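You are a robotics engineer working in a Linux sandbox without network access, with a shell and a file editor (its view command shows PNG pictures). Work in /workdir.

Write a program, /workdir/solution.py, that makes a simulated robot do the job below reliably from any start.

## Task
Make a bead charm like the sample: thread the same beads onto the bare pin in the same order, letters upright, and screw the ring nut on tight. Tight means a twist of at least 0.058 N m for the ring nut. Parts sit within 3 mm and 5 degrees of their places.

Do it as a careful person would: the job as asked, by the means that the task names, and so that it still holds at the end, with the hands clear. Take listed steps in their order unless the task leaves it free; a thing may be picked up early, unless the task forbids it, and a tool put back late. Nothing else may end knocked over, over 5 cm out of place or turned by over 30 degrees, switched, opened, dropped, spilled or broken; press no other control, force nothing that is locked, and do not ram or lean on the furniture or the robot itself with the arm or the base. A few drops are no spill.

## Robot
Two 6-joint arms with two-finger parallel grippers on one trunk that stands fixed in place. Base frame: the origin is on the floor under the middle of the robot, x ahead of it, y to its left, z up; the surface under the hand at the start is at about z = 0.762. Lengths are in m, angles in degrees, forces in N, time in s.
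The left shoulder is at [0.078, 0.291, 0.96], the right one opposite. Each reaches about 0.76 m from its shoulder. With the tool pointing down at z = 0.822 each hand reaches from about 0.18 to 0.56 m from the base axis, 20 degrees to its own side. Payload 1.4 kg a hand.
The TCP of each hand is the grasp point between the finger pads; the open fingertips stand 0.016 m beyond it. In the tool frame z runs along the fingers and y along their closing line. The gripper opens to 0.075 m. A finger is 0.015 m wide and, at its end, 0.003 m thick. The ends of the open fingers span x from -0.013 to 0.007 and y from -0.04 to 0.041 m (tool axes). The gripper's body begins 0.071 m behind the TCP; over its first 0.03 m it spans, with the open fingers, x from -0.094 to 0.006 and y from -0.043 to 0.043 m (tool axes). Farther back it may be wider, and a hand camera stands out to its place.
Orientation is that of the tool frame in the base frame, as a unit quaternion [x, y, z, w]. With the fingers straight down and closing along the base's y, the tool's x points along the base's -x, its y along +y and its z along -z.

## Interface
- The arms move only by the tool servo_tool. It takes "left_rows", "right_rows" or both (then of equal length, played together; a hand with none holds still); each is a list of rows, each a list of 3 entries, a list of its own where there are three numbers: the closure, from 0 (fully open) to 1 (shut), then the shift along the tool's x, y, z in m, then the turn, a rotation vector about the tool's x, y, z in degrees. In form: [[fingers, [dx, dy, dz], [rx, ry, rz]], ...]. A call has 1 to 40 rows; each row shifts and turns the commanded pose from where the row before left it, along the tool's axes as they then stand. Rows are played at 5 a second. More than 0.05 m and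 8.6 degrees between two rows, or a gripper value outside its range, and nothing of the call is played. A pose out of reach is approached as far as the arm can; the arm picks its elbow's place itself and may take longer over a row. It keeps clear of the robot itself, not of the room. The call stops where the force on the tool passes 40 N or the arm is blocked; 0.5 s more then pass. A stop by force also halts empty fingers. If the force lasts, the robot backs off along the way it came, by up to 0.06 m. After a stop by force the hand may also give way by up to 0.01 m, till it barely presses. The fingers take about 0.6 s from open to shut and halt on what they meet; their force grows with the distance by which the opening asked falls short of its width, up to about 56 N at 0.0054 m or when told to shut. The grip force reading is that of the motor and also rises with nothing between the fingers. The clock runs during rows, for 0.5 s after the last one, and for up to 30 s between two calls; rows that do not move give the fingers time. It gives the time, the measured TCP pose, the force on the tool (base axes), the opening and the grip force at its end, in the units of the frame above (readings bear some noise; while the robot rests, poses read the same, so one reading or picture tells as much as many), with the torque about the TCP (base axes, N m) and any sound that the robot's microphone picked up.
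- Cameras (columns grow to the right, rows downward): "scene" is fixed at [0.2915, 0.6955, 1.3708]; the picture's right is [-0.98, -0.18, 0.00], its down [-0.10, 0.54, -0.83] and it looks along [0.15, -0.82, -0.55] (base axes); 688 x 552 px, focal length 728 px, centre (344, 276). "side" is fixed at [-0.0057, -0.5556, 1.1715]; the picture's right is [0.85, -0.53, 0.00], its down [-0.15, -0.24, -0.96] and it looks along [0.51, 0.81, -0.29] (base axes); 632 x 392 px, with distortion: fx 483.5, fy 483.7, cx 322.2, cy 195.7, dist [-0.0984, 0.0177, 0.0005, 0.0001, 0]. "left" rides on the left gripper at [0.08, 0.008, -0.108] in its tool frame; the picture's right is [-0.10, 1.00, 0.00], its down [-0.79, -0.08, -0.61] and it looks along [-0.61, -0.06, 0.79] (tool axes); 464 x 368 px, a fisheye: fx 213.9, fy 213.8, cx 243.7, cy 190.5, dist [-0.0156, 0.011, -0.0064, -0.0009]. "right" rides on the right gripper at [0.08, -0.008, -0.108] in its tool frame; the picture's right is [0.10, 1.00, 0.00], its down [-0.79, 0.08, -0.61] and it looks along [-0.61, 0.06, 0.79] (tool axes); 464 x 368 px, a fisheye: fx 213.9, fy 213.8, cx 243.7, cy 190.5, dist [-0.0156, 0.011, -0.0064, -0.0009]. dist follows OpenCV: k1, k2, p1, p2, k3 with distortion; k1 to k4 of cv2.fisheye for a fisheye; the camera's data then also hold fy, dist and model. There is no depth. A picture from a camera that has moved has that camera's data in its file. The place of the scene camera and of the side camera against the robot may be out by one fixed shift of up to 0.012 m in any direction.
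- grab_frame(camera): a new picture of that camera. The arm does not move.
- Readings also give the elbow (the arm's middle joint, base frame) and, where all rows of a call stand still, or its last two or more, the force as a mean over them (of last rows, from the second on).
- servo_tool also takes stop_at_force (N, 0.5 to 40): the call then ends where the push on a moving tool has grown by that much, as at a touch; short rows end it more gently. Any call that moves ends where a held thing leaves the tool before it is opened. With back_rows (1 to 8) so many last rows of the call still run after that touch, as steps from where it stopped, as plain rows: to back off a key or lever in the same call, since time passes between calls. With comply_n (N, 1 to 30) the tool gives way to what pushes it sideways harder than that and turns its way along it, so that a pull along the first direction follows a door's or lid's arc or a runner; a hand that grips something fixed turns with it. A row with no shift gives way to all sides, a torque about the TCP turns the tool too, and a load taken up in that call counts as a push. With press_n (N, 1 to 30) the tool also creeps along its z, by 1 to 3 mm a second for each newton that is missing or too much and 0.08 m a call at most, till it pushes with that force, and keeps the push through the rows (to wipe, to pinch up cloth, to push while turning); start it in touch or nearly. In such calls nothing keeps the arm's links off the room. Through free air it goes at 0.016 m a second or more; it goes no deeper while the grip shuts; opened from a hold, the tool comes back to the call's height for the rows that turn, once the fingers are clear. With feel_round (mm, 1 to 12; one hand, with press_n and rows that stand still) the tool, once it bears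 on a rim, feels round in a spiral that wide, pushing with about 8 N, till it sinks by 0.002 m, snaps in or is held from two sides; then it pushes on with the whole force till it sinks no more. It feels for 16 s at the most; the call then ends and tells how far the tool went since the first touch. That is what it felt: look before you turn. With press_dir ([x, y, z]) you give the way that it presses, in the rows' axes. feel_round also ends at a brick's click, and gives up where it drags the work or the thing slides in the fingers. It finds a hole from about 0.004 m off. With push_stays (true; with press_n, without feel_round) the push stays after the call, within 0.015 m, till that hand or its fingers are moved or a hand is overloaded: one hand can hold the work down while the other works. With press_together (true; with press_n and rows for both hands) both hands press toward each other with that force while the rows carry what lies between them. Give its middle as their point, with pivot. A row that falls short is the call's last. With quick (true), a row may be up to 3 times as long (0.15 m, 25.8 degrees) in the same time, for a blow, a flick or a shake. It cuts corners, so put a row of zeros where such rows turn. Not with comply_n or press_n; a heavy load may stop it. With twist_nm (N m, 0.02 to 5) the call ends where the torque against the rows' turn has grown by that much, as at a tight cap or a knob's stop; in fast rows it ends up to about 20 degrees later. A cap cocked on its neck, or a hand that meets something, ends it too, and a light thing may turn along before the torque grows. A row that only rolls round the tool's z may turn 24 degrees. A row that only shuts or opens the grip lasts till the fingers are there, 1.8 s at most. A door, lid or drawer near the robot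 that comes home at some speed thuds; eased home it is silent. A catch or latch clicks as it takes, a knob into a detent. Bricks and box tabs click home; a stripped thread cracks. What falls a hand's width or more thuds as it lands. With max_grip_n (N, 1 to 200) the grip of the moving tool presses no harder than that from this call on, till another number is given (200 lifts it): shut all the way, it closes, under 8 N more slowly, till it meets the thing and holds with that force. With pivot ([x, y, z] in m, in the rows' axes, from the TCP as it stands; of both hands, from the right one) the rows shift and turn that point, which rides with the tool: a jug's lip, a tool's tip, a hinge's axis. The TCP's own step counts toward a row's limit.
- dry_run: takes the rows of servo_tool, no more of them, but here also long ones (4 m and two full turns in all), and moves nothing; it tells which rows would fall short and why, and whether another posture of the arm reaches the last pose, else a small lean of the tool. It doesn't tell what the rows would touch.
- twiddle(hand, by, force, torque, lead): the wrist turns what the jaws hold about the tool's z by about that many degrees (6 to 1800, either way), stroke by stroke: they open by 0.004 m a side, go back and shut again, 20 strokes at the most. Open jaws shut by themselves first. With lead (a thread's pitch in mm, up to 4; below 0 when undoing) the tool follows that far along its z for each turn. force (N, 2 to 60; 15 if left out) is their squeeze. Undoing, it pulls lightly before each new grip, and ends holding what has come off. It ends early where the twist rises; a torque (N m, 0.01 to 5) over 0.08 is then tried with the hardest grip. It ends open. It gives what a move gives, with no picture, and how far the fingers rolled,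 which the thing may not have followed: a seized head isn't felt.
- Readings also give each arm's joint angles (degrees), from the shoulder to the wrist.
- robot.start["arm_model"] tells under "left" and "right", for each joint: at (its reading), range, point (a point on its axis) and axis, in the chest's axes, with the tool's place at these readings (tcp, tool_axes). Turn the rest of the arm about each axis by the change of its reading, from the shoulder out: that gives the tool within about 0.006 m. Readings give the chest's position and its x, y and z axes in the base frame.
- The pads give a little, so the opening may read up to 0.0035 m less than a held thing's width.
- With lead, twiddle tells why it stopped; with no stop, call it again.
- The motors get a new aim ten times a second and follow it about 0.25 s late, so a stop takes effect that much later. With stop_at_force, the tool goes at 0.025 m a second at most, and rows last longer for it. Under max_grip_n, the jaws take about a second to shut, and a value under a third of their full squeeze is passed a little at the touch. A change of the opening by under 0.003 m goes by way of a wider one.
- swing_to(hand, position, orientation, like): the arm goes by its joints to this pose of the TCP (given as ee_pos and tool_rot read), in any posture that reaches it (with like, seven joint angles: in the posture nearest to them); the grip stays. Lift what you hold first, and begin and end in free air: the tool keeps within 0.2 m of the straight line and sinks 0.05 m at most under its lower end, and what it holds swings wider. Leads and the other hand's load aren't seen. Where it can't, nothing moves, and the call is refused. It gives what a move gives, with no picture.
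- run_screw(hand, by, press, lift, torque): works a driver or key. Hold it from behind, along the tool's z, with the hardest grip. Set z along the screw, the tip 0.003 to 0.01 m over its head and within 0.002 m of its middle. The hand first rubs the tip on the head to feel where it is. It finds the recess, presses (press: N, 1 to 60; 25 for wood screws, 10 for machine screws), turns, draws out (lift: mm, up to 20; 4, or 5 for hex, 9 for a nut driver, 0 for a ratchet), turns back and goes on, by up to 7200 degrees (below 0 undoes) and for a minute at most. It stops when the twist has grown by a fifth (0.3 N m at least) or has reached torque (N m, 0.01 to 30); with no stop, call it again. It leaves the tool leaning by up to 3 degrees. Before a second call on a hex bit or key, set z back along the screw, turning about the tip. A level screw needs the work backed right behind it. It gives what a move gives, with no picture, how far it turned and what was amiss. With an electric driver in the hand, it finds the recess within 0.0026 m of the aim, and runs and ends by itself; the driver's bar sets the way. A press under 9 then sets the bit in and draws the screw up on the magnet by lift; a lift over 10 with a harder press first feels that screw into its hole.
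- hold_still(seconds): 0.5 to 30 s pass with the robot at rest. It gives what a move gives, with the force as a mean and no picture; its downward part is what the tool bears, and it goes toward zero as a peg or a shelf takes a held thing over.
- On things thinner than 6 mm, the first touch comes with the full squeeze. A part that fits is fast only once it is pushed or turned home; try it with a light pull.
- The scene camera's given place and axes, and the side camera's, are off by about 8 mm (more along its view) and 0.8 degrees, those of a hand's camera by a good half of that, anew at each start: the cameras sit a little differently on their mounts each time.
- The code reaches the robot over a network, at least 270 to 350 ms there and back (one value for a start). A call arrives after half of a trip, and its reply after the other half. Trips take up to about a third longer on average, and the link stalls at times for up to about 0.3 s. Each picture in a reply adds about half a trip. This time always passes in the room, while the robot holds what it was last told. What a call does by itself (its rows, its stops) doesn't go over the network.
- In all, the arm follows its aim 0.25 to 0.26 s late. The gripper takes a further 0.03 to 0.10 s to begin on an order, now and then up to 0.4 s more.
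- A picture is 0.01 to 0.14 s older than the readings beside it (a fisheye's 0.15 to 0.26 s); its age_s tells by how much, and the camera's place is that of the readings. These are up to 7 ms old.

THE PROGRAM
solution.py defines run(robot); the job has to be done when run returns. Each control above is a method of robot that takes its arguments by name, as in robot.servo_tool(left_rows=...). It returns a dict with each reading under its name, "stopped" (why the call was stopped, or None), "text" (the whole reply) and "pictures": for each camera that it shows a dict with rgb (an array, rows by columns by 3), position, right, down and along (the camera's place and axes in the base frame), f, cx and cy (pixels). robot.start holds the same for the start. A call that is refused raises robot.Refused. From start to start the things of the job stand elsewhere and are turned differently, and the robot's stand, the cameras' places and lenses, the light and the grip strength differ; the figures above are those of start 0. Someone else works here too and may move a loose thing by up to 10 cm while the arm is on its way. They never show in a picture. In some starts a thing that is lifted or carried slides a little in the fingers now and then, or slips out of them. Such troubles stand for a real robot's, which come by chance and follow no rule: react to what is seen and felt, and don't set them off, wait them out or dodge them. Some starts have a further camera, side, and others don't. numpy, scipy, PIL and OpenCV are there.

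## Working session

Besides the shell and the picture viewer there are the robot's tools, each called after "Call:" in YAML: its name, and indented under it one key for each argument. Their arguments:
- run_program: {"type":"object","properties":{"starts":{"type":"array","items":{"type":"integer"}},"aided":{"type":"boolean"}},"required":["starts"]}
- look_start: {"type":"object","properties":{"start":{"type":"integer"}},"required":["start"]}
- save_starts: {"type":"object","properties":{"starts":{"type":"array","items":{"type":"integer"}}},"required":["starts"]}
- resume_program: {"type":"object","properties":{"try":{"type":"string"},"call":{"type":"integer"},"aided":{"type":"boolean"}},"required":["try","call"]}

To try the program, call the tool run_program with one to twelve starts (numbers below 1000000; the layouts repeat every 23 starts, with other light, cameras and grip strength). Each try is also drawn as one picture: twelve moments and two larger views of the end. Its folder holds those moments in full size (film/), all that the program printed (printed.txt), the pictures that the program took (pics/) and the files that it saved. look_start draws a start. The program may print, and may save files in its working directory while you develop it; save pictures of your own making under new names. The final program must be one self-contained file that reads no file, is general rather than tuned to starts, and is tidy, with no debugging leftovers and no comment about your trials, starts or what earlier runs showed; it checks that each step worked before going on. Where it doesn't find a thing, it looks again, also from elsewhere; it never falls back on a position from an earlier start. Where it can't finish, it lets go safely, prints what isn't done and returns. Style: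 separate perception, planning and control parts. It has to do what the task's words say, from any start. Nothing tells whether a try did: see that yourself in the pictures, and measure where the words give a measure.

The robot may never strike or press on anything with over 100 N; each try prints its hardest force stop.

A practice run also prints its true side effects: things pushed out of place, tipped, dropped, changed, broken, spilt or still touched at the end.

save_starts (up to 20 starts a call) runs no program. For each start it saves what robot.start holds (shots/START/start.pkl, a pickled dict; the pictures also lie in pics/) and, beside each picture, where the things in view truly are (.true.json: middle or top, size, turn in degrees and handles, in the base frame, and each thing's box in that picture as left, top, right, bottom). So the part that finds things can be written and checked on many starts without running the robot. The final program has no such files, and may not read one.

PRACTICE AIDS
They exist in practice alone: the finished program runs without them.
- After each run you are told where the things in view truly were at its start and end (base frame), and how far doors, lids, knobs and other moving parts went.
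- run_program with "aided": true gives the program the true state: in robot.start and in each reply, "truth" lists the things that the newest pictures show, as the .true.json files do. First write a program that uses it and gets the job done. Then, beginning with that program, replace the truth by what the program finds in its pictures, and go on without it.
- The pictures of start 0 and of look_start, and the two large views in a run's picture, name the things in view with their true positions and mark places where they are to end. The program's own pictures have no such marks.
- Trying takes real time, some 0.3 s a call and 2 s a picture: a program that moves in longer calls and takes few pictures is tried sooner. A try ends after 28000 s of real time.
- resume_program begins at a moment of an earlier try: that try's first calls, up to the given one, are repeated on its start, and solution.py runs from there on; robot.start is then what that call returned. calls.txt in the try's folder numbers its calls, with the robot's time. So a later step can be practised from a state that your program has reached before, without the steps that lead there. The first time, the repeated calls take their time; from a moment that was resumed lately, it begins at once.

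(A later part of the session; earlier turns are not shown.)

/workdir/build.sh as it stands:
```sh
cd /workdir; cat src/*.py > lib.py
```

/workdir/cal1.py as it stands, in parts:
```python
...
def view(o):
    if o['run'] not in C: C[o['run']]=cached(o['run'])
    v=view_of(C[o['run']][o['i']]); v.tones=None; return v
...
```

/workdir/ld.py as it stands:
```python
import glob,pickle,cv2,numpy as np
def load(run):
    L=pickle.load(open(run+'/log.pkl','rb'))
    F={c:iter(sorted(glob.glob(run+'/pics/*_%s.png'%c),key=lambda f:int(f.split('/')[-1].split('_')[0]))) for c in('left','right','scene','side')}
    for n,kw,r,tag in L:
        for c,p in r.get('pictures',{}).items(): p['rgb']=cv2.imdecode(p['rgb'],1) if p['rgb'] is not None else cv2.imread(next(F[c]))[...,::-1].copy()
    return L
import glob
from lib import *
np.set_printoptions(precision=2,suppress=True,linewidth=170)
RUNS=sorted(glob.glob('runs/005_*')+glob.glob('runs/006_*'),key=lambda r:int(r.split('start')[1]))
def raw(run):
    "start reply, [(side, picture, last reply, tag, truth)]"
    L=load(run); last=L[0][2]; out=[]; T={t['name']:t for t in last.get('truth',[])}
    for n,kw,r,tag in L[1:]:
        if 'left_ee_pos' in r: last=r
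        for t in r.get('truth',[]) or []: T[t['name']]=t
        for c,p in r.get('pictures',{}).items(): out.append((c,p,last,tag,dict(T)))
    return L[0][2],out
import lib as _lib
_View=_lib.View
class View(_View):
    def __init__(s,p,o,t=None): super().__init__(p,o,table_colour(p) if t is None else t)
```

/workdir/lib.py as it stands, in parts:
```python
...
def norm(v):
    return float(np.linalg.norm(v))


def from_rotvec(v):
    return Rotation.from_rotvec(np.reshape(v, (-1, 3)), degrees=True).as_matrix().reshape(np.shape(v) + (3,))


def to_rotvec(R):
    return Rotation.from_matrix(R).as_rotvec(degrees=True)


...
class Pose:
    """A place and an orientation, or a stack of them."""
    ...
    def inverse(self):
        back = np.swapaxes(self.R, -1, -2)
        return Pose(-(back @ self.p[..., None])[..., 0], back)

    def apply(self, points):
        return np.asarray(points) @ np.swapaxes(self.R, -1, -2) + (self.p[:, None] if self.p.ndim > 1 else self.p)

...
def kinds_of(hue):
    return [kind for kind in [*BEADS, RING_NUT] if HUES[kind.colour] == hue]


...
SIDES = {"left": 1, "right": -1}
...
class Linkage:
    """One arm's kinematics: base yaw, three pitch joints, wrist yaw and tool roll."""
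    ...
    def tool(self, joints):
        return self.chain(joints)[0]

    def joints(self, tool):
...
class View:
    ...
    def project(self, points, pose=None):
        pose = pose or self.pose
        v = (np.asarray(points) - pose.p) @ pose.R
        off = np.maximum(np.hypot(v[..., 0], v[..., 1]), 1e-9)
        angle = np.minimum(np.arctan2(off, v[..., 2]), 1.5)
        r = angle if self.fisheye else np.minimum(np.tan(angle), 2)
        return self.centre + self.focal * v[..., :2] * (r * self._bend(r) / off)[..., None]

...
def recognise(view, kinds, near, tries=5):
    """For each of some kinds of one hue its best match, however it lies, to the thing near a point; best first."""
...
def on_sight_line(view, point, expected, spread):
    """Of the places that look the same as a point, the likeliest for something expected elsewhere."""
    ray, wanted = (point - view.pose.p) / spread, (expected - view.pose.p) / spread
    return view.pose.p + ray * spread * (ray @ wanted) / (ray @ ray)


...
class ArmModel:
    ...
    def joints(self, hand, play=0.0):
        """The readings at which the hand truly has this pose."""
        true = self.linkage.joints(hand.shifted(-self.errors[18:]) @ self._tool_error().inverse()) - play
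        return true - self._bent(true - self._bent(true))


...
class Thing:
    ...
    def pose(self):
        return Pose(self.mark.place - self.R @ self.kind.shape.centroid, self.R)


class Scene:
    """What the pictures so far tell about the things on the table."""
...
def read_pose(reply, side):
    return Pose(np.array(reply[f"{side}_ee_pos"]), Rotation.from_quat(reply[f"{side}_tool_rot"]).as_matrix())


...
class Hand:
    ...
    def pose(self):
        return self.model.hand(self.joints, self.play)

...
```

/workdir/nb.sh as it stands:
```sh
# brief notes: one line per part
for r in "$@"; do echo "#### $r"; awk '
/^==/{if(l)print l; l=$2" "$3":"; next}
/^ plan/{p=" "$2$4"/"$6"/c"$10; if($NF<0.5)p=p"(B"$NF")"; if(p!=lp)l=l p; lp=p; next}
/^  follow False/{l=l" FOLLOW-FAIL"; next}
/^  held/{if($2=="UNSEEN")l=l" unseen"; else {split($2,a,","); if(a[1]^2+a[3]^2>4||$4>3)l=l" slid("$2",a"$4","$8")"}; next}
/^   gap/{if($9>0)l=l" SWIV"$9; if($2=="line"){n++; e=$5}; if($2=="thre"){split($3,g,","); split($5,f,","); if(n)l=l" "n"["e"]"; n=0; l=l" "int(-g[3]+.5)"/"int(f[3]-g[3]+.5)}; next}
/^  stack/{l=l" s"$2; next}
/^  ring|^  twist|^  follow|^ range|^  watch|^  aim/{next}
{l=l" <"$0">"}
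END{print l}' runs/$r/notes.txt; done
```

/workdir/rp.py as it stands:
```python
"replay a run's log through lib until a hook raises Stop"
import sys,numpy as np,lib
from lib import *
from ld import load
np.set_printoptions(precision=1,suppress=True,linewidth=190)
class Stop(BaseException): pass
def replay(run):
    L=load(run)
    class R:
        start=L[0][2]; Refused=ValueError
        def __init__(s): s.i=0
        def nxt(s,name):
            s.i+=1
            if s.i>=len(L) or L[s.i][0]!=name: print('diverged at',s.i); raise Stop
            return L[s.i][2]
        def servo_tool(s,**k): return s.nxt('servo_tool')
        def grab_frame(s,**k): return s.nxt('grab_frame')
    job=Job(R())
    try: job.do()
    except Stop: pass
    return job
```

```bash
cd /workdir; for r in 2018 2023 2004 2002 2012 2014 2022; do sh nb.sh 037_start$r | cut -c1-420; done
```

```text
#### 037_start2018
 < read btEKAMwp 0.21> <survey t 40.30 tip -13.9,-9.7 btEKAMwp things 13 missing []>
black disc: L-20/35/c0.1 slid(-2.7,-1.2,-3.5,a0,t1) slid(2.5,1.3,3.0,a0,t1) 1[-0.1,0.4,1.3] 7/8 10/11 s-0.74 s-0.60 < > jog> s-0.54 < > jog> s0.47
teal barrel: R60/30/c4.1 R60/30/c4.4 1[0.4,-0.0,0.4] 9/9 13/14 s-0.82 s0.29
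green letter: L-52/35/c0.0 L-50/35/c0.1 4[0.5,-0.1,0.6] 7/7 11/11 s-0.83 s-0.83 < > jog> s0.45
yellow letter: R98/40/c0.5 R98/40/c0.6 1[0.5,0.2,-0.6] 6/5 10/9 s-0.83 s0.51
orange letter: R27/45/c5.1 < gone> < > look_at> < > sweep> < > sweep> R14/45/c14.2 <  ROUTE 3 191.3,21.0,28.1> < gone> < > look_at> < > sweep> < > sweep> R24/45/c22.4 <  ROUTE 3 192.6,11.6,28.0> < gone> < > look_at> < > sweep> < > sweep> R29/45/c33.2 <  ROUTE 3 192.7,8.4,21.3> < gone> < > look_at> < > sweep> < > sweep> R14/45/c39.0 <  ROUTE 3 192.1,20.0,27.6> < gone> < > look_at> < > sweep> < > sweep> R-6/50*/c43.3 <
pink letter: L-92/35/c0.1 L-91/35/c0.2 3[-0.3,0.3,1.3] 5/5 14/14 s-0.86 s0.48
white disc: R30/35/c0.0 1[-1.1,-0.7,1.0] 2/2 2[-1.1,-0.8,0.3] 7/7 10/11 s-0.34 s-0.35 < > jog> s0.40
purple round: R50/40/c0.2 slid(-1.4,-0.7,-1.5,a0,t2) 1[-0.2,-0.5,0.3] 6/7 10/11 s-0.85 s-0.85 < > jog> s0.12
ring nut: R-17/30/c1.8 R-21/30/c3.5 slid(1.6,0.0,2.3,a0,t1) 4[0.5,-0.9,1.6] 0/1 4[0.2,-0.8,0.8] 4/5 < > look_at> < read btEKAMwp 0.14> <end t 1541.10 calls 800 cpu 215>
#### 037_start2023
 < read btEKAMwp 0.22> <survey t 39.50 tip 8.1,-1.9 btEKAMwp things 15 missing []>
black disc: R60/35/c0.0 3[0.6,0.2,1.4] 6/7 10/11 s-0.66 s-0.55 < > jog> s0.42
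teal barrel: L-20/35/c0.0 2[0.6,0.2,0.4] 0/0 2[-0.0,0.3,1.1] 6/6 10/11 s-0.80 s0.30
green letter: L-87/35r-10/c2.6 L-88/35r-10/c2.6 2[0.4,-0.4,0.2] 9/8 12/11 s-0.82 s0.44
yellow letter: L38/35/c0.1 L43/35/c0.6 2[0.7,0.1,0.1] 8/7 13/13 s-0.82 s0.43
orange letter: R93/45/c0.9 R92/45/c1.0 slid(1.8,-0.0,1.7,a0,t1) 1[0.8,0.1,0.1] 5/5 11/11 s-0.60 s0.52
pink letter: L80/40r-10/c7.1 L88/40r-10*/c30.0 <  TOUCH 7.50> < > set_down> L60/-20/c5.2 < gone> < > look_at> L-66/45/c5.9(B0.38) < gone> < > look_at> R61/35/c0.1(B0.38) L71/-20/c17.5 L71/-20/c11.6 slid(0.8,-0.3,6.2,a0,t90) slid(-1.9,-0.2,-0.9,a0,t3) slid(2.5,0.4,1.2,a0,t5) 2[-0.6,-0.7,2.7] 10/11 s-0.46 s0.55
white disc: L-70/35/c0.0 L-70/35/c0.1 <  TOUCH 6.40> slid(-2.3,-0.4,-3.0,a0,t1) slid(2.0,0.7,2.6,a0,t1) 2[-0.4,0.2,1.2] 7/8 10/11 s-0.25 s0.57
purple round: L-50/45/c0.8 1[0.4,0.5,0.2] 8/9 11/12 s-0.85 s0.38
ring nut: R-13/35/c0.1 R-3/35/c2.8 4[-0.4,0.1,1.1] 4/4 < > look_at> < read btEKAMwp 0.24> <end t 1117.60 calls 601 cpu 142>
#### 037_start2004
 < read btEKAMwp 0.34> <survey t 42.80 tip 6.6,9.1 btEKAMwp things 13 missing []>
black disc: R80/35/c0.3 R80/35/c0.1 1[-0.2,0.5,0.8] 8/9 10/11 s-0.77 s0.55
teal barrel: R60/40/c0.3 R60/40/c0.5 2[-0.0,-0.3,0.8] 6/6 11/11 s-0.80 s0.25
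green letter: L-57/40/c2.7 L-58/40/c2.8 2[0.1,0.8,1.2] 0/0 2[0.6,0.4,1.4] 1/2 3[0.3,-0.2,1.5] -3/-1 1[0.0,0.8,1.3] 5/6 9/11 s-0.83 s0.49
yellow letter: R150/30/c3.5 R150/30/c3.7 unseen 2[0.9,-0.3,-0.3] 7/6 12/11 s-0.82 s0.50
orange letter: L-65/40r-10/c6.6 L-65/40r-10/c6.7 3[-0.0,0.3,-0.1] 3/3 10/10 s-0.55 s-0.54 < > jog> s0.51
pink letter: R69/35/c1.9 R69/35/c1.4 2[0.2,0.5,0.9] 5/7 14/17 s-0.71 s0.68
white disc: R10/35/c0.0 R10/35/c0.1 1[-1.6,-0.3,1.7] 8/10 13/15 s-0.35 s0.64
purple round: R90/35/c0.1 slid(-1.8,-0.5,-2.3,a0,t2) slid(2.3,0.3,2.8,a0,t1) 2[0.5,0.2,-0.0] 6/6 12/11 s-0.85 s0.54
ring nut: R-15/30/c2.7 R-13/30/c2.8 3[1.7,0.3,0.5] 3/4 < > look_at> < read btEKAMwp 0.22> <end t 1123.80 calls 570 cpu 131>
#### 037_start2002
 < read btEKAMwp 0.19> <survey t 39.90 tip -5.0,2.1 btEKAMwp things 15 missing []>
black disc: L-29/15r-10/c32.0 L-30/15r-10/c36.1 < > set_down> L-15/35/c0.0 L-10/35/c0.4 4[0.2,0.2,0.9] 5/6 10/11 s-0.69 s0.39
teal barrel: L-10/35/c0.0 2[0.4,0.5,0.2] 5/4 11/11 s-0.82 s0.47
green letter: R17/35/c0.0 R25/35/c1.0 2[-0.7,-0.2,1.8] 3/6 14/16 s-0.83 s0.63
yellow letter: R53/35/c0.0 R57/35/c0.2 4[0.7,-0.3,1.3] 10/10 s-0.84 s0.60
orange letter: R75/35/c0.0 3[-0.1,-1.0,0.6] 0/0 2[-0.3,0.1,0.9] 8/9 11/11 s-0.64 s-0.58 < > jog> s-0.58 < > jog> s0.52
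pink letter: R22/35r10/c2.3 R28/35r10/c2.7 2[0.1,0.5,0.3] 9/11 13/15 s-0.73 s0.71
white disc: R30/45/c0.7 1[-0.2,-0.2,1.8] 9/11 9/11 s-0.36 s0.58
purple round: L-20/45/c1.0 L-20/45/c3.6 2[-0.8,0.5,1.3] 4/6 12/13 s-0.87 s0.08
ring nut: L-16/50/c5.0 L-21/50/c4.7 2[-0.1,0.3,0.3] 4/5 < > look_at> < read btEKAMwp 0.16> <end t 1098.60 calls 597 cpu 140>
#### 037_start2012
 < read btEKAMwp 0.18> <survey t 39.10 tip -14.0,4.1 btEKAMwp things 13 missing []>
black disc: R60/35/c1.7 R60/35/c0.0 2[-0.4,0.0,1.1] 5/5 10/11 s-0.76 s0.48
teal barrel: L60/40/c0.8 L60/40/c0.9 3[-0.2,0.5,-0.6] 4/4 10/11 s-0.81 s0.25
green letter: R110/35/c0.5 R107/35/c0.8 2[0.6,0.1,0.0] 2/2 2[0.3,-0.5,0.4] 8/8 8/8 s-0.82 s0.53
yellow letter: L43/45r-10/c8.1 L46/45r-10/c8.4 2[-0.6,0.2,1.2] 8/9 8/9 s-0.82 s0.34
orange letter: L-29/40/c0.4 L-30/40/c24.6 < > set_down> L-120/-25/c4.5 L-119/-25/c5.1 <!! pick Setback the fingers can't get down to the orange letter bead> < > recover> L-108/-15/c13.1 L-106/-15/c12.5 <  TOUCH 6.40> 2[-0.1,0.7,-0.7] 8/7 16/15 s-0.55 s0.42
pink letter: L23/35/c1.6 L24/35/c1.8 3[-0.3,0.2,0.8] 0/0 4[0.1,0.6,0.9] 8/9 9/11 s-0.81 s-0.81 < > jog> s-0.83 < > jog> s0.29
white disc: R0/35/c0.1 R-0/35/c0.1 slid(2.9,-0.1,3.6,a0,t0) slid(-2.8,0.3,-3.6,a0,t1) 3[0.6,-0.6,0.7] 9/9 10/10 s-0.39 s0.68
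purple round: R30/35/c0.0 1[-0.3,-0.4,0.0] 9/10 s-0.85 s0.55
ring nut: R54/30/c1.0 R52/30/c1.1 3[0.4,-0.7,0.5] 3/4 4/5 < > look_at> < read btEKAMwp 0.20> <end t 1116.00 calls 645 cpu 144>
#### 037_start2014
 < read btEKAMwp 0.21> <survey t 42.50 tip -17.8,-19.2 btEKAMwp things 15 missing []>
black disc: R20/35/c0.0 1[0.6,-0.1,0.5] 8/9 13/14 s-0.69 s0.54
teal barrel: R80/45/c18.7 R80/45/c25.4 2[0.3,-0.2,0.4] 6/6 11/12 s-0.82 s0.25
green letter: R48/35/c0.0 R46/35/c0.1 FOLLOW-FAIL <  TOUCH 5.60> slid(-1.3,-0.1,-1.6,a0,t1) 3[0.7,-0.0,-0.0] 7/7 11/11 s-0.83 s-0.83 < > jog> s0.51
yellow letter: L-4/35/c0.0 L-2/35/c0.1 3[0.1,-0.1,0.1] 7/7 10/9 s-0.82 s0.52
orange letter: L-9/40/c2.6 L-15/35/c5.3 slid(-2.0,-0.1,-0.8,a0,t8) 1[-0.2,-0.3,1.0] 6/6 14/15 s-0.50 s0.45
pink letter: R-18/35/c0.1 1[0.4,0.3,0.1] 7/6 12/11 s-0.69 s0.62
white disc: L-10/35/c0.0 3[-1.4,0.1,1.4] 5/6 9/11 s-0.32 s0.45
purple round: L-59/35r-10/c2.6 L-60/35r-10/c2.7 1[-0.8,-0.0,0.8] 0/0 2[-0.1,-0.3,0.4] 0/0 3[-0.3,0.3,0.9] 4/5 10/10 s-0.85 s0.29
ring nut: L-49/50/c5.6 L-73/40r10/c7.6 L-50/50/c9.8 L-68/40r10/c6.8 2[0.2,-0.1,0.1] 3/3 5/5 < > look_at> < read btEKAMwp 0.31> <end t 1132.80 calls 583 cpu 156>
#### 037_start2022
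 < read btEKAMwp 0.21> <survey t 41.80 tip 1.4,-15.0 btEKAMwp things 14 missing []>
black disc: R30/35/c0.0 2[-0.5,-0.4,1.5] 3/4 8/10 s-0.71 s0.45
teal barrel: R40/35/c0.0 2[1.0,0.5,-0.2] 1/0 2[1.2,0.4,-0.0] 5/3 13/13 s-0.79 s0.38
green letter: L-6/40/c10.9 L0/45*/c18.5 < > set_down> L-15/35/c0.4 L-12/35/c1.4 3[0.7,0.0,-1.2] 2/0 3[0.7,0.3,-1.1] 5/3 12/11 s-0.81 s0.47
yellow letter: R135/40r-10/c3.5 3[-0.1,-0.5,0.0] -1/-2 3[-0.3,-0.4,0.4] 5/5 12/12 s-0.81 s0.50
orange letter: R54/35/c0.2 R52/35/c0.3 2[1.5,0.0,-0.3] 1/0 3[1.1,-0.1,0.3] 1/0 1[1.0,0.3,-0.1] -1/-1 1[1.0,0.5,0.4] 4/4 10/10 s-0.55 s0.44
pink letter: R76/35/c0.1 R75/35/c0.2 2[-0.5,-0.1,0.1] 8/9 10/11 s-0.69 s0.65
white disc: R20/35/c0.0 < gone> < > look_at> R10/35/c0.0(B0.45) R10/35/c0.0 2[-1.8,-0.1,2.0] -1/0 1[-1.8,-0.8,2.5] -1/0 1[-2.1,-0.5,1.9] 1/4 2[-1.8,-0.4,1.8] 0/0 2[-1.8,0.0,1.8] -1/0 2[-1.9,-0.5,1.4] 1/3 4[-2.4,-0.6,2.3] -1/0 3[-2.1,-0.0,1.7] -1/0 3[-2.1,-0.2,1.7] -2/0 2[-2.7,0.1,2.8] 4/6 9/11 s-0.37 s0.28
purple round: R60/35/c0.1 2[-0.8,-0.2,0.9] 6/6 10/11 s-0.83 s0.42
ring nut: L-27/40/c2.4 L-38/45/c3.0 2[0.5,1.3,0.6] 5/5 < > look_at> < read btEKAMwp 0.23> <end t 1296.30 calls 787 cpu 156>
```

```bash
cd /workdir; awk '/^== orange/{p=1} /^== pink/{p=0} p' runs/037_start2018/notes.txt | cut -c1-170; sed -n 1210,1404p solution.py; sed -n 813,843p solution.py
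```

```text
== orange letter bead t 337.60 cpu 77
 plan R az 27 lean 45 eff 45 cost 5.1 at 680.4,-48.8,768.1 err -16.6,-14.8,-2.9 y27 t0 / y-156 t0 B 0.80
 gone
 > look_at
 > sweep
 > sweep
 plan R az 14 lean 45 eff 45 cost 14.2 at 680.9,-49.0,767.5 err -16.1,-15.0,-3.5 y24 t0 / y-156 t0 B 0.81
  ROUTE 3 191.3,21.0,28.1
 gone
 > look_at
 > sweep
 > sweep
 plan R az 24 lean 45 eff 45 cost 22.4 at 680.8,-49.4,767.5 err -16.2,-15.4,-3.5 y24 t0 / y-156 t0 B 0.80
  ROUTE 3 192.6,11.6,28.0
 gone
 > look_at
 > sweep
 > sweep
 plan R az 29 lean 45 eff 45 cost 33.2 at 680.9,-49.1,767.6 err -16.1,-15.1,-3.4 y29 t0 / y-156 t0 B 0.81
  ROUTE 3 192.7,8.4,21.3
 gone
 > look_at
 > sweep
 > sweep
 plan R az 14 lean 45 eff 45 cost 39.0 at 681.1,-49.5,767.5 err -15.9,-15.5,-3.5 y24 t0 / y-156 t0 B 0.81
  ROUTE 3 192.1,20.0,27.6
 gone
 > look_at
 > sweep
 > sweep
 plan R az -6 lean 50* eff 50 cost 43.3 at 681.2,-49.4,767.8 err -15.8,-15.4,-3.2 y24 t0 / y-156 t0 B 0.79
  ROUTE 3 193.1,15.4,38.2
 gone
 > look_at
 > sweep
  ROUTE 3 49.8,11.7,290.1
 > sweep
 plan R az -13 lean 50r10* eff 50 cost 47.7 at 680.9,-49.6,768.1 err -16.1,-15.6,-2.9 y27 t0 / y-156 t0 B 0.80
  ROUTE 3 192.9,7.6,24.9
 plan R az -16 lean 50r10* eff 50 cost 36.5 at 681.1,-47.8,770.9 err -15.9,-13.8,-0.1 y-156 t0 / y-156 t0 B 0.88
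  follow True err -15.5,-11.6,-0.1 y-156 t0 B 0.91
  follow True err -15.2,-10.4,-0.1 y-157 t0 B 0.92
 > set_down
  ROUTE 3 41.3,18.7,57.7
 plan R az 15 lean 35 eff 35 cost 0.0 at 440.5,-160.5,773.4 err -22.5,-9.5,2.4 y-165 t0 / y-130 t0 B 1.00
 plan R az 51 lean 35 eff 35 cost 5.9 at 444.7,-161.5,771.0 err -18.3,-10.5,-0.0 y51 t0 / y-130 t0 B 0.87
 plan R az 51 lean 35 eff 35 cost 0.1 at 445.3,-161.6,771.1 err -17.7,-10.6,0.1 y51 t0 / y-130 t0 B 0.88
  follow True err -17.7,-10.8,-0.0 y50 t0 B 0.86
  follow True err -17.9,-10.9,-0.0 y50 t0 B 0.59
  held -0.1,0.0,-0.1 turn 0 t0 / y-129 t1 B 0.93 cost 137.0,136.0,293.0,191.0,292.0,268.0,291.0 op 17.90
  watch d 253 aside -89 off -0.2,-0.1,-1.4 clar 0.94
   gap hove 4.9,-2.3,17.3 err 0.5,0.2,2.3 slide 2.4 swiv 0 t1 y-149 t1 pin t0  n 438
  aim 0.0
   gap line 0.1,-0.0,3.6 err 0.4,0.1,1.6 slide 0.3 swiv 0 t1 y-149 t2 pin t0  n 443
   gap thre 0.6,0.2,-5.8 err -0.4,-0.0,2.2 slide 0.2 swiv 0 t3 y-149 t3 pin t0  n 446
   gap thre 0.1,-0.7,-14.0 err -0.7,-1.0,2.0 slide 0.2 swiv 0 t4 y-149 t4 pin t0  n 449
  stack -0.57 true z 929.00 y-149 t4
  stack 0.47 true z 869.00 y-150 t0


@dataclass(eq=False)
class Thing:
    """A loose part, or the pin's gold collar; its landmark is the middle of what shows of it."""
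    hue: str
    mark: Landmark
    kind: Kind = None
    R: np.ndarray = field(default_factory=lambda: np.eye(3))
    belief: float = 0.0

    @property
    def pose(self):
        return Pose(self.mark.place - self.R @ self.kind.shape.centroid, self.R)


class Scene:
    """What the pictures so far tell about the things on the table."""
    BEAD_Z = TABLE_Z + 11 * MM

    def __init__(self):
        self.gauge, self.things, self.stack = Gauge(), [], []
        self.collar = self.tip = self.sample = self.board = self.clutter = self.nut_height = None

    @property
    def stack_top(self):
        return np.r_[self.tip.place[:2], PIN_FOOT_Z + sum(kind.shape.height for kind in self.stack)]

    def ground(self, point):
        return BOARD_Z if self.board is not None and look_up(self.board, point) < 0 else TABLE_Z

    def find(self, kind):
        return max((thing for thing in self.things if thing.kind is kind), key=lambda thing: thing.belief, default=None)

    def take_in(self, shots, gates=(2.5, 1.2)):
        """Find the known things among the shots' blobs, within ever fewer degrees, and adjust to them."""
        for gate in gates:
            for shot, thing in product(shots, self.things + [self.collar] * bool(self.collar)):
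                if thing not in shot.fitted:
                    self._sight_blob(shot, thing, gate)
            self.gauge.adjust(shots, (4 * gate, 2 * gate))

    @staticmethod
    def _sight_blob(shot, thing, gate):
        point = shot.view.pose.inverse().apply(thing.mark.place)
        blobs = [blob for blob in shot.blobs if blob.hue == thing.hue and blob.is_bead_sized(norm(point))]
        nearest = min(blobs, key=lambda blob: angle_between(blob.ray, point), default=None)
        shot.sightings.pop(thing.mark, None)
        if nearest and angle_between(nearest.ray, point) < gate:
            nearest.explained = True
            shows_in_part = thing.hue == "white" or thing.kind is RING_NUT or (thing.hue == "warm" and not thing.kind)
            shot.sight(thing.mark, nearest.ray * norm(point), (4 if shows_in_part else 1) * max(0.8 * MM, 0.003 * norm(point)))

    @staticmethod
    def _sight_match(shot, thing, match):
        seen = shot.view.pose.inverse().apply(match.pose.apply(match.kind.shape.centroid))
        doubt = 2 if match.kind is RING_NUT else 1
        shot.sight(thing.mark, seen, doubt * 0.0025 * norm(seen), doubt * 0.15 * norm(seen) ** 2)
        shot.fitted.add(thing)

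    def add_thing(self, hue, place):
        self.things.append(Thing(hue, self.gauge.add_landmark(place, (0.05, 0.05, 3 * MM))))
        return self.things[-1]

    def note_put_down(self, kind, pose):
        thing = self.add_thing(HUES[kind.colour], pose.apply(kind.shape.centroid))
        thing.kind, thing.belief = kind, 1.0
        self._set_turn(thing, come_to_rest(kind.shape, pose.R))

    def _may_lean(self, thing):
        """Whether something is near enough to prop the thing up."""
        place = thing.mark.place
        others = [(other.mark.place, 27 * MM) for other in self.things if other is not thing]
        others += [(self.tip.place, 50 * MM), (self.sample, 65 * MM)]
        return -5 * MM < look_up(self.board, place) < 17 * MM or any(norm((place - at)[:2]) < reach for at, reach in others)

    def _set_turn(self, thing, R):
        """Note how a thing lies, and so at what height its middle is."""
        shape, mark = thing.kind.shape, thing.mark
        resting = come_to_rest(shape, R)
        is_level = not self._may_lean(thing) or norm(to_rotvec(resting @ R.T)) < (30 if shape is NUT else 9)
        thing.R = resting if is_level else R
        ground = self.ground(mark.place) if is_level else TABLE_Z
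        mark.expected[2] = ground + shape.depth(thing.R) + thing.R[2] @ shape.centroid
        mark.spread[2] = (0.5 if is_level else 1.5) * MM

    def _identify(self, thing, shots):
        """Tell a thing's kind from the nearest shots that show it, or forget it if it is no part at all."""
        kinds, shots = kinds_of(thing.hue), [shot for shot in shots if thing.mark in shot.sightings]
        nearest = sorted(shots, key=lambda shot: norm(shot.view.pose.p - thing.mark.place))[:3 if len(kinds) > 1 else 2]
        matches = [{match.kind: match for match in recognise(shot.view, kinds, thing.mark.place, 3)} for shot in nearest]
        beliefs = {kind: np.mean([found[kind].belief for found in matches] or [0]) for kind in kinds}
        thing.kind = max(kinds, key=beliefs.get)
        thing.belief = beliefs[thing.kind] * min(1, 0.4 + 0.1 * len(shots))
        if beliefs[thing.kind] < 0.3:
            self.things.remove(thing)
            return
        for shot, found in zip(nearest, matches):
            self._sight_match(shot, thing, found[thing.kind])
        self._set_turn(thing, stood_up(matches[0][thing.kind].pose.R))
        thing.mark.spread[2] = 2 * MM

    def inspect(self, shot, thing):
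        """Tell anew from a near shot what a thing is and how it lies; it is forgotten if it has gone."""
        match, place = recognise(shot.view, kinds_of(thing.hue), thing.mark.place)[0], thing.mark.place
        seen = match.pose.apply(match.kind.shape.centroid)
        shot.sightings.pop(thing.mark, None)
        if match.belief < 0.35 or norm(on_sight_line(shot.view, seen, place, 1) - place) > 9 * MM or norm(seen - place) > 25 * MM:
            self.things.remove(thing)
            return
        thing.kind, thing.belief, thing.mark = match.kind, match.belief, self.gauge.add_landmark(place, np.full(3, 2 * MM))
        self._set_turn(thing, match.pose.R)
        self._sight_match(shot, thing, match)
        self.gauge.adjust([shot])

    def follow_up(self, shot, thing):
        """Refine a thing's pose from a further shot; False if it isn't where it was."""
        match = track(shot.view, thing.kind, thing.pose, 6 * MM, 10)
        if match.belief < 0.3:
            return False
        self._set_turn(thing, thing.pose.toward(match.pose, 0.6).R)
        self._sight_match(shot, thing, match)
        self.gauge.adjust([shot], (20, 10, 5))
        return True

    def _is_on_a_pin(self, shot, blob):
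        """Whether the blob may belong to the sample or to what is threaded on the pin."""
        feet = [self.sample] * (self.sample is not None) + ([self.tip.place] if self.tip else [])
        points = [np.r_[foot[:2], z] for foot in feet for z in np.arange(COLLAR_Z, PIN_TIP_Z + 0.035, 4 * MM)]
        return any(norm(np.cross(point, blob.ray)) < 11 * MM for point in shot.view.pose.inverse().apply(np.reshape(points, (-1, 3))))

    def _clusters(self, shots, wanted, z, radius, support):
        """Hues and places on which the wanted blobs of at least so many shots agree, best supported first."""
        found = []
        for shot, blob in ((shot, blob) for shot in shots for blob in shot.blobs if wanted(blob)):
            place = shot.view.at_height(blob.ray, z)
            distance = norm(place - shot.view.pose.p)
            if blob.is_bead_sized(distance) and shot.view.pose.p[2] - z > 0.33 * distance and not self._is_on_a_pin(shot, blob):
                found.append((shot, blob.hue, place))
        while found:
            groups = [{other[0]: other for other in found if other[1] == hue and norm(other[2] - place) < radius}
                      for _, hue, place in found]
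            group = list(max(groups, key=len).values())
            if len(group) < support:
                return
            hue, place = group[0][1], np.median([member[2] for member in group], axis=0)
            found = [other for other in found if other[1] != hue or norm(other[2] - place) > 1.6 * radius]
            yield hue, place

    def _is_vacant(self, place, things):
        """Whether a loose part could lie there beside these things."""
        return (look_up(self.clutter, place) > 0 and all(norm(place - thing.mark.place) > 14 * MM for thing in things)
                and norm((place - self.sample)[:2]) > 35 * MM and norm((place - self.tip.place)[:2]) > 30 * MM)

    def discover(self, shots, support, hues=HUES.values()):
        """Add the things that so many of the shots show and that are not yet known."""
        def is_new(blob):
            return blob.hue in hues and blob.alone > 0.3 and not blob.explained

        for hue, place in self._clusters(shots, is_new, self.BEAD_Z, 8 * MM, support):
            if self._is_vacant(place, [thing for thing in self.things if thing.hue == hue]):
                thing = self.add_thing(hue, place)
                for shot in shots:
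                    self._sight_blob(shot, thing, 2.5)
        self.take_in(shots)
        for thing in [thing for thing in self.things if not thing.kind]:
            self._identify(thing, shots)
        self.take_in(shots)
        ranked, self.things = sorted(self.things, key=lambda thing: -thing.belief), []
        for thing in ranked:
            if self._is_vacant(thing.mark.place, [other for other in self.things if other.hue == thing.hue]):
                self.things.append(thing)

    def survey(self, shots):
        """Calibrate the arms on the beads that are alone in their hue, then find all the rest; False without a pin."""
        views = [shot.view for shot in shots]
        for hue in sorted(set(HUES.values()) - {"black"} - {thing.hue for thing in self.things}):
            clusters = self._clusters(shots, lambda blob: blob.hue == hue and blob.alone > 0.7, self.BEAD_Z, 0.05, 3)
            for _, place in islice(clusters, int(len(kinds_of(hue)) == 1)):
                self.add_thing(hue, place)
        self.take_in(shots, (12, 6, 3, 1.5))
        self.sample = find_sample(views)
        collars = [place for _, place in self._clusters(shots, lambda blob: blob.hue == "warm", COLLAR_Z, 10 * MM, 2)]
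        evidence = [sum(max(find_pin_tip(view, np.r_[place[:2], PIN_TIP_Z], 12 * MM)[1] - 0.6, 0) for view in views)
                    for place in collars]
        if max(evidence, default=0) < 0.4:
            return False
        collar = collars[np.argmax(evidence)]
        self.tip = self.gauge.add_landmark(np.r_[collar[:2], PIN_TIP_Z], (5 * MM, 5 * MM, 0.01 * MM))
        self.collar = Thing("warm", self.gauge.add_landmark(collar, (0.05, 0.05, 2 * MM)))
        for reach in (12 * MM, 5 * MM):
            for shot in shots:
                self.sight_tip(shot, reach)
            self.take_in(shots)
        for _ in range(2):


def centred_on_hue(view, hue, point):
    """The point, moved across the line of sight to the middle of the nearest patch of the hue."""
    pixel, size = view.project(point), 11 * MM * view.scale(point)
    window = tuple(slice(max(int(middle - 3 * size), 0), max(int(middle + 3 * size), 0)) for middle in pixel[::-1])
    pixels = np.dstack(np.indices(view.clear.shape)[::-1])[window].reshape(-1, 2)
    likeness = (view.likeness(hue, window) * view.clear[window]).ravel()
    for _ in range(6):
        weights = likeness * np.exp(-np.sum((pixels - pixel) ** 2, axis=1) ** 2 / (1.3 * size) ** 4)
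        pixel = (weights @ pixels + pixel) / (weights.sum() + 1)
    only_lit_top_shows = hue == "white"
    return view.pose.apply(view.rays(pixel) * norm(point - view.pose.p)) - 3 * MM * UP * only_lit_top_shows


def recognise(view, kinds, near, tries=5):
    """For each of some kinds of one hue its best match, however it lies, to the thing near a point; best first."""
    hue = HUES[kinds[0].colour]
    centre = centred_on_hue(view, hue, near)
    patch = Patch(view, centre, max(kind.shape.radius for kind in kinds) + 4 * MM, hue)
    drafts = []
    for kind in kinds:
        middle = centre if kind.shape is NUT else patch.scan(kind, Pose(centre), 4.5 * MM).p
        poses = sorted((Pose(middle - R @ kind.shape.centroid, R) for R in resting_turns(kind.shape)), key=partial(patch.cost, kind))
        draft = min((patch.refine(kind, patch.scan(kind, pose, 2.5 * MM), 4 * MM, 15, rounds=3) for pose in poses[:tries]), key=by_cost)
        turned = [Pose(draft.pose.p, draft.pose.R @ R) for R in lookalike_turns(kind.shape)]
        drafts.append([patch.refine(kind, pose, 4 * MM, 15, rounds=2) for pose in turned])
    patch.tighten(min(sum(drafts, []), key=by_cost))
    finals = [[patch.refine(draft.kind, draft.pose, 4 * MM, 15) for draft in sorted(own, key=by_odds)[:3]] for own in drafts]
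    return sorted((min(own, key=by_odds) for own in finals), key=lambda match: -match.belief)
```

```bash
cd /workdir; cat > n2.py <<'EOF'
import sys,lib,cv2,numpy as np
from lib import *
import rp
np.set_printoptions(precision=1,suppress=True,linewidth=190)
tiles=[]
oi=Scene.inspect
def insp(sc,shot,thing):
    if thing.kind.colour==sys.argv[2]:
        ms=recognise(shot.view,kinds_of(thing.hue),thing.mark.place); m=ms[0]; place=thing.mark.place
        seen=m.pose.apply(m.kind.shape.centroid)
        print(m.kind,'B%.2f g%.2f oc%.2f'%(m.belief,m.gain,m.off_colour),'across',(on_sight_line(shot.view,seen,place,1)-place)*1e3,'all',(seen-place)*1e3,'sighted',thing.mark in shot.sightings,'n',len(shot.sightings),'d %.0f'%(1e3*norm(place-shot.view.pose.p)),flush=True)
        im=np.clip(shot.view.rgb,0,255).astype(np.uint8)[...,::-1].copy()
        cv2.drawMarker(im,tuple(shot.view.project(place).astype(int).tolist()),(0,255,0),cv2.MARKER_CROSS,8)
        tiles.append(im)
        if len(tiles)>=int(sys.argv[3]): raise rp.Stop
    return oi(sc,shot,thing)
Scene.inspect=insp
rp.replay(sys.argv[1])
cv2.imwrite('n2.png',np.hstack(tiles[:3]))
EOF
sh build.sh; time python3 n2.py runs/037_start2018 orange 7
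```

```text
yellow disc bead B-0.02 g-0.33 oc0.62 across [ 0.  -0.7 -0.5] all [ 1.1 -0.1 -1.2] sighted False n 0 d 157
ring nut B0.11 g0.80 oc0.48 across [-3.6 -1.5 -5.7] all [-5.3 -2.1 -4.5] sighted False n 0 d 156
yellow disc bead B-0.21 g-3.97 oc0.62 across [0.8 1.7 2.7] all [ 9.7  6.6 -3.2] sighted False n 0 d 157
yellow letter bead B-0.17 g-3.40 oc0.63 across [  8.  -10.9   3.9] all [ 37.4   3.7 -15.5] sighted False n 0 d 159
ring nut B0.11 g0.84 oc0.48 across [ 1.9 -4.9  0.8] all [ 1.8 -5.   0.9] sighted False n 0 d 158
orange letter bead B0.93 g0.93 oc0.06 across [ 7.   9.2 29. ] all [13.1  9.2 27.5] sighted False n 0 d 157
orange letter bead B0.88 g0.88 oc0.05 across [ 0.   0.9 -0.1] all [ 0.   0.9 -0.1] sighted True n 1 d 157
real	2m8.255s
user	2m37.880s
sys	0m2.564s
```

View /workdir/n2.png

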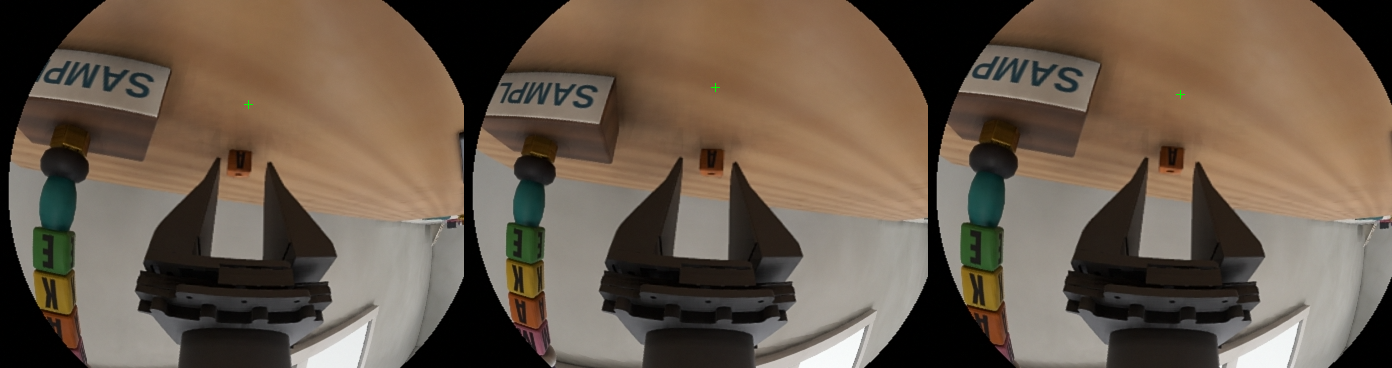

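```bash
cd /workdir; cat > n3.py <<'EOF'
import sys,glob,pickle,numpy as np
from lib import *
np.set_printoptions(precision=1,suppress=True,linewidth=190)
for d in sorted(glob.glob(sys.argv[1])):
    L=pickle.load(open(d+'/log.pkl','rb')); S=L[0][2]
    cam=lambda p: Pose(np.array(p['position']),from_rotvec(to_rotvec(np.array([p['right'],p['down'],p['along']]).T)))
    mount={s:read_pose(S,s).inverse()@cam(S['pictures'][s]) for s in SIDES}
    link={s:Linkage(np.array(S["chest position"])+(0.06,0.3*SIDES[s],0)) for s in SIDES}
    last={s:S for s in SIDES}; worst=[]
    for i,(n,kw,r,tag) in enumerate(L[1:],1):
        if n=='servo_tool': last['left' if 'left_rows' in kw else 'right']=r
        else:
            s=kw['camera']; P=cam(r['pictures'][s])@mount[s].inverse(); Q=read_pose(last[s],s)
            q=link[s].joints(Q); F=link[s].tool(q)
            worst.append((norm(P.p-Q.p)*1e3,norm(to_rotvec(P.R@Q.R.T)),norm(F.p-Q.p)*1e3,i,s,tag,q,np.array(last[s][s+'_joint angles']),list(r.keys())))
    worst.sort(key=lambda w:-w[0])
    print(d, 'max fk',max(w[2] for w in worst))
    for w in worst[:int(sys.argv[2])]: print('  moved %.1f mm %.1f deg fk %.1f'%w[:3],*w[3:8])
print(worst[0][8])
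EOF
python3 n3.py runs/037_start2018 10; sed -n '/^class Linkage/,/^# ====/p' solution.py
```

```text
runs/037_start2018 max fk 4.582297591676237e-13
  moved 14.2 mm 1.7 deg fk 0.0 222 right pick/approach [22.9 73.5 31.9 23.3 -2.   1. ] [22.9 73.4  0.  32.1 23.3 88.   1. ]
  moved 4.5 mm 0.5 deg fk 0.0 695 left thread [-36.6  -1.5 114.1  12.    9.3  11. ] [ 36.6  -1.6   0.  114.2  11.9  80.6 -11. ]
  moved 4.4 mm 0.5 deg fk 0.0 692 left thread/line_up [-36.6  -1.5 114.1  12.    9.3  11. ] [ 36.6  -1.6   0.  114.2  11.9  80.6 -11. ]
  moved 4.3 mm 0.5 deg fk 0.0 687 left thread/line_up [-36.6  -1.5 114.1  12.    9.3  11. ] [ 36.6  -1.6   0.  114.2  11.9  80.6 -11. ]
  moved 4.0 mm 0.5 deg fk 0.0 306 right pick/approach [22.5 71.6 34.4 21.  -4.3 -1.5] [22.5 71.4  0.  34.7 20.8 85.8 -1.4]
  moved 3.9 mm 0.5 deg fk 0.0 678 left thread/line_up [-36.6  -1.5 114.1  12.    9.3  11. ] [ 36.6  -1.6   0.  114.2  11.9  80.6 -11. ]
  moved 3.8 mm 0.6 deg fk 0.0 278 right pick/approach [23.1 72.  34.5 20.6 -0.5  1.6] [23.1 71.9  0.  34.6 20.6 89.4  1.6]
  moved 3.6 mm 0.5 deg fk 0.0 674 left thread/line_up [-36.6  -1.5 114.1  12.    9.3  11. ] [ 36.6  -1.6   0.  114.2  11.9  80.6 -11. ]
  moved 3.5 mm 0.5 deg fk 0.0 334 right pick/approach [24.8 72.8 31.9 22.1  7.3  9.3] [24.8 72.5  0.  32.4 21.8 97.3  9.2]
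  moved 3.4 mm 0.7 deg fk 0.0 250 right pick/approach [24.6 72.  34.1 20.3  7.6  9.7] [24.6 72.1  0.  33.9 20.5 97.7  9.7]
['stopped', 'text', 'taken', 'truth', 'pictures']
class Linkage:
    """One arm's kinematics: base yaw, three pitch joints, wrist yaw and tool roll."""
    AXES = np.array([UP, EY, EY, EY, EX, UP])
    LINKS = np.array([[0.02, 0, 0], [0, 0, 0.264], [-0.06, 0, 0.245], [0, 0, 0.074], [0, 0, 0], [0.044, 0, 0.1662]])
    LIMITS = np.array([[-140, 140], [-88, 118], [2, 175], [-88, 88], [-88, 88], [-118, 118]])
    MASSES = np.array([0, 1.4, 1.0, 0.45, 0.35, 0.6])

    def __init__(self, base):
        self.base = base

    def chain(self, joints):
        """The tool's pose, and a point on each joint's axis and that axis."""
        joints = np.asarray(joints, float)
        pose, pivots, axes = Pose(np.broadcast_to(self.base, joints.shape[:-1] + (3,))), [], []
        for index, (axis, link) in enumerate(zip(self.AXES, self.LINKS)):
            R = pose.R @ turn(axis, joints[..., index])
            pivots.append(pose.p)
            axes.append(R @ axis)
            pose = Pose(pose.p + R @ link, R)
        return pose, np.stack(pivots, -2), np.stack(axes, -2)

    def tool(self, joints):
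        return self.chain(joints)[0]

    def joints(self, tool):
        wrist = tool.p - tool.R @ self.LINKS[5] - self.base
        yaw = np.degrees(np.arctan2(wrist[..., 1], wrist[..., 0]))
        R = turn(UP, -yaw) @ tool.R
        pitch = np.arctan2(R[..., 0, 2], R[..., 2, 2]) % (2 * np.pi)
        out = np.hypot(wrist[..., 0], wrist[..., 1]) - self.LINKS[0, 0] - self.LINKS[3, 2] * np.sin(pitch)
        up = wrist[..., 2] - self.LINKS[3, 2] * np.cos(pitch)
        upper, fore = norm(self.LINKS[1]), norm(self.LINKS[2])
        bend = np.arccos(np.clip((out ** 2 + up ** 2 - upper ** 2 - fore ** 2) / (2 * upper * fore), -1, 1))
        shoulder = np.arctan2(out, up) - np.arctan2(fore * np.sin(bend), upper + fore * np.cos(bend))
        elbow = bend - np.arctan2(self.LINKS[2, 0], self.LINKS[2, 2])
        rest = [shoulder, elbow, pitch - shoulder - elbow, -np.arcsin(np.clip(R[..., 1, 2], -1, 1)),
                np.arctan2(R[..., 1, 0], R[..., 1, 1])]
        return np.stack([yaw, *np.degrees(rest)], -1)

    def leeway(self, joints):
        """Degrees left to the nearest joint limit or to the stretched elbow."""
        to_limits = np.minimum(joints - self.LIMITS[:, 0], self.LIMITS[:, 1] - joints).min(-1)
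        return np.minimum(to_limits, (joints[..., 2] - 24) / 2)

    @staticmethod
    def jerkiness(joints):
        """How badly the arm makes small moves, which it does the worse the more it is stretched."""
        return (np.maximum(62 - joints[..., 2], 0) / 8) ** 2

    def gravity_torques(self, joints):
        tool, pivots, axes = self.chain(joints)
        middles = (pivots + np.concatenate([pivots[..., 1:, :], (tool.p - 0.04 * tool.axis)[..., None, :]], -2)) / 2
        beyond = np.triu(np.ones((6, 6))) * self.MASSES
        moments = beyond @ middles - beyond.sum(1)[:, None] * pivots
        return np.sum(np.cross(moments, -9.81 * UP) * axes, -1)


# ======================================================================================
```

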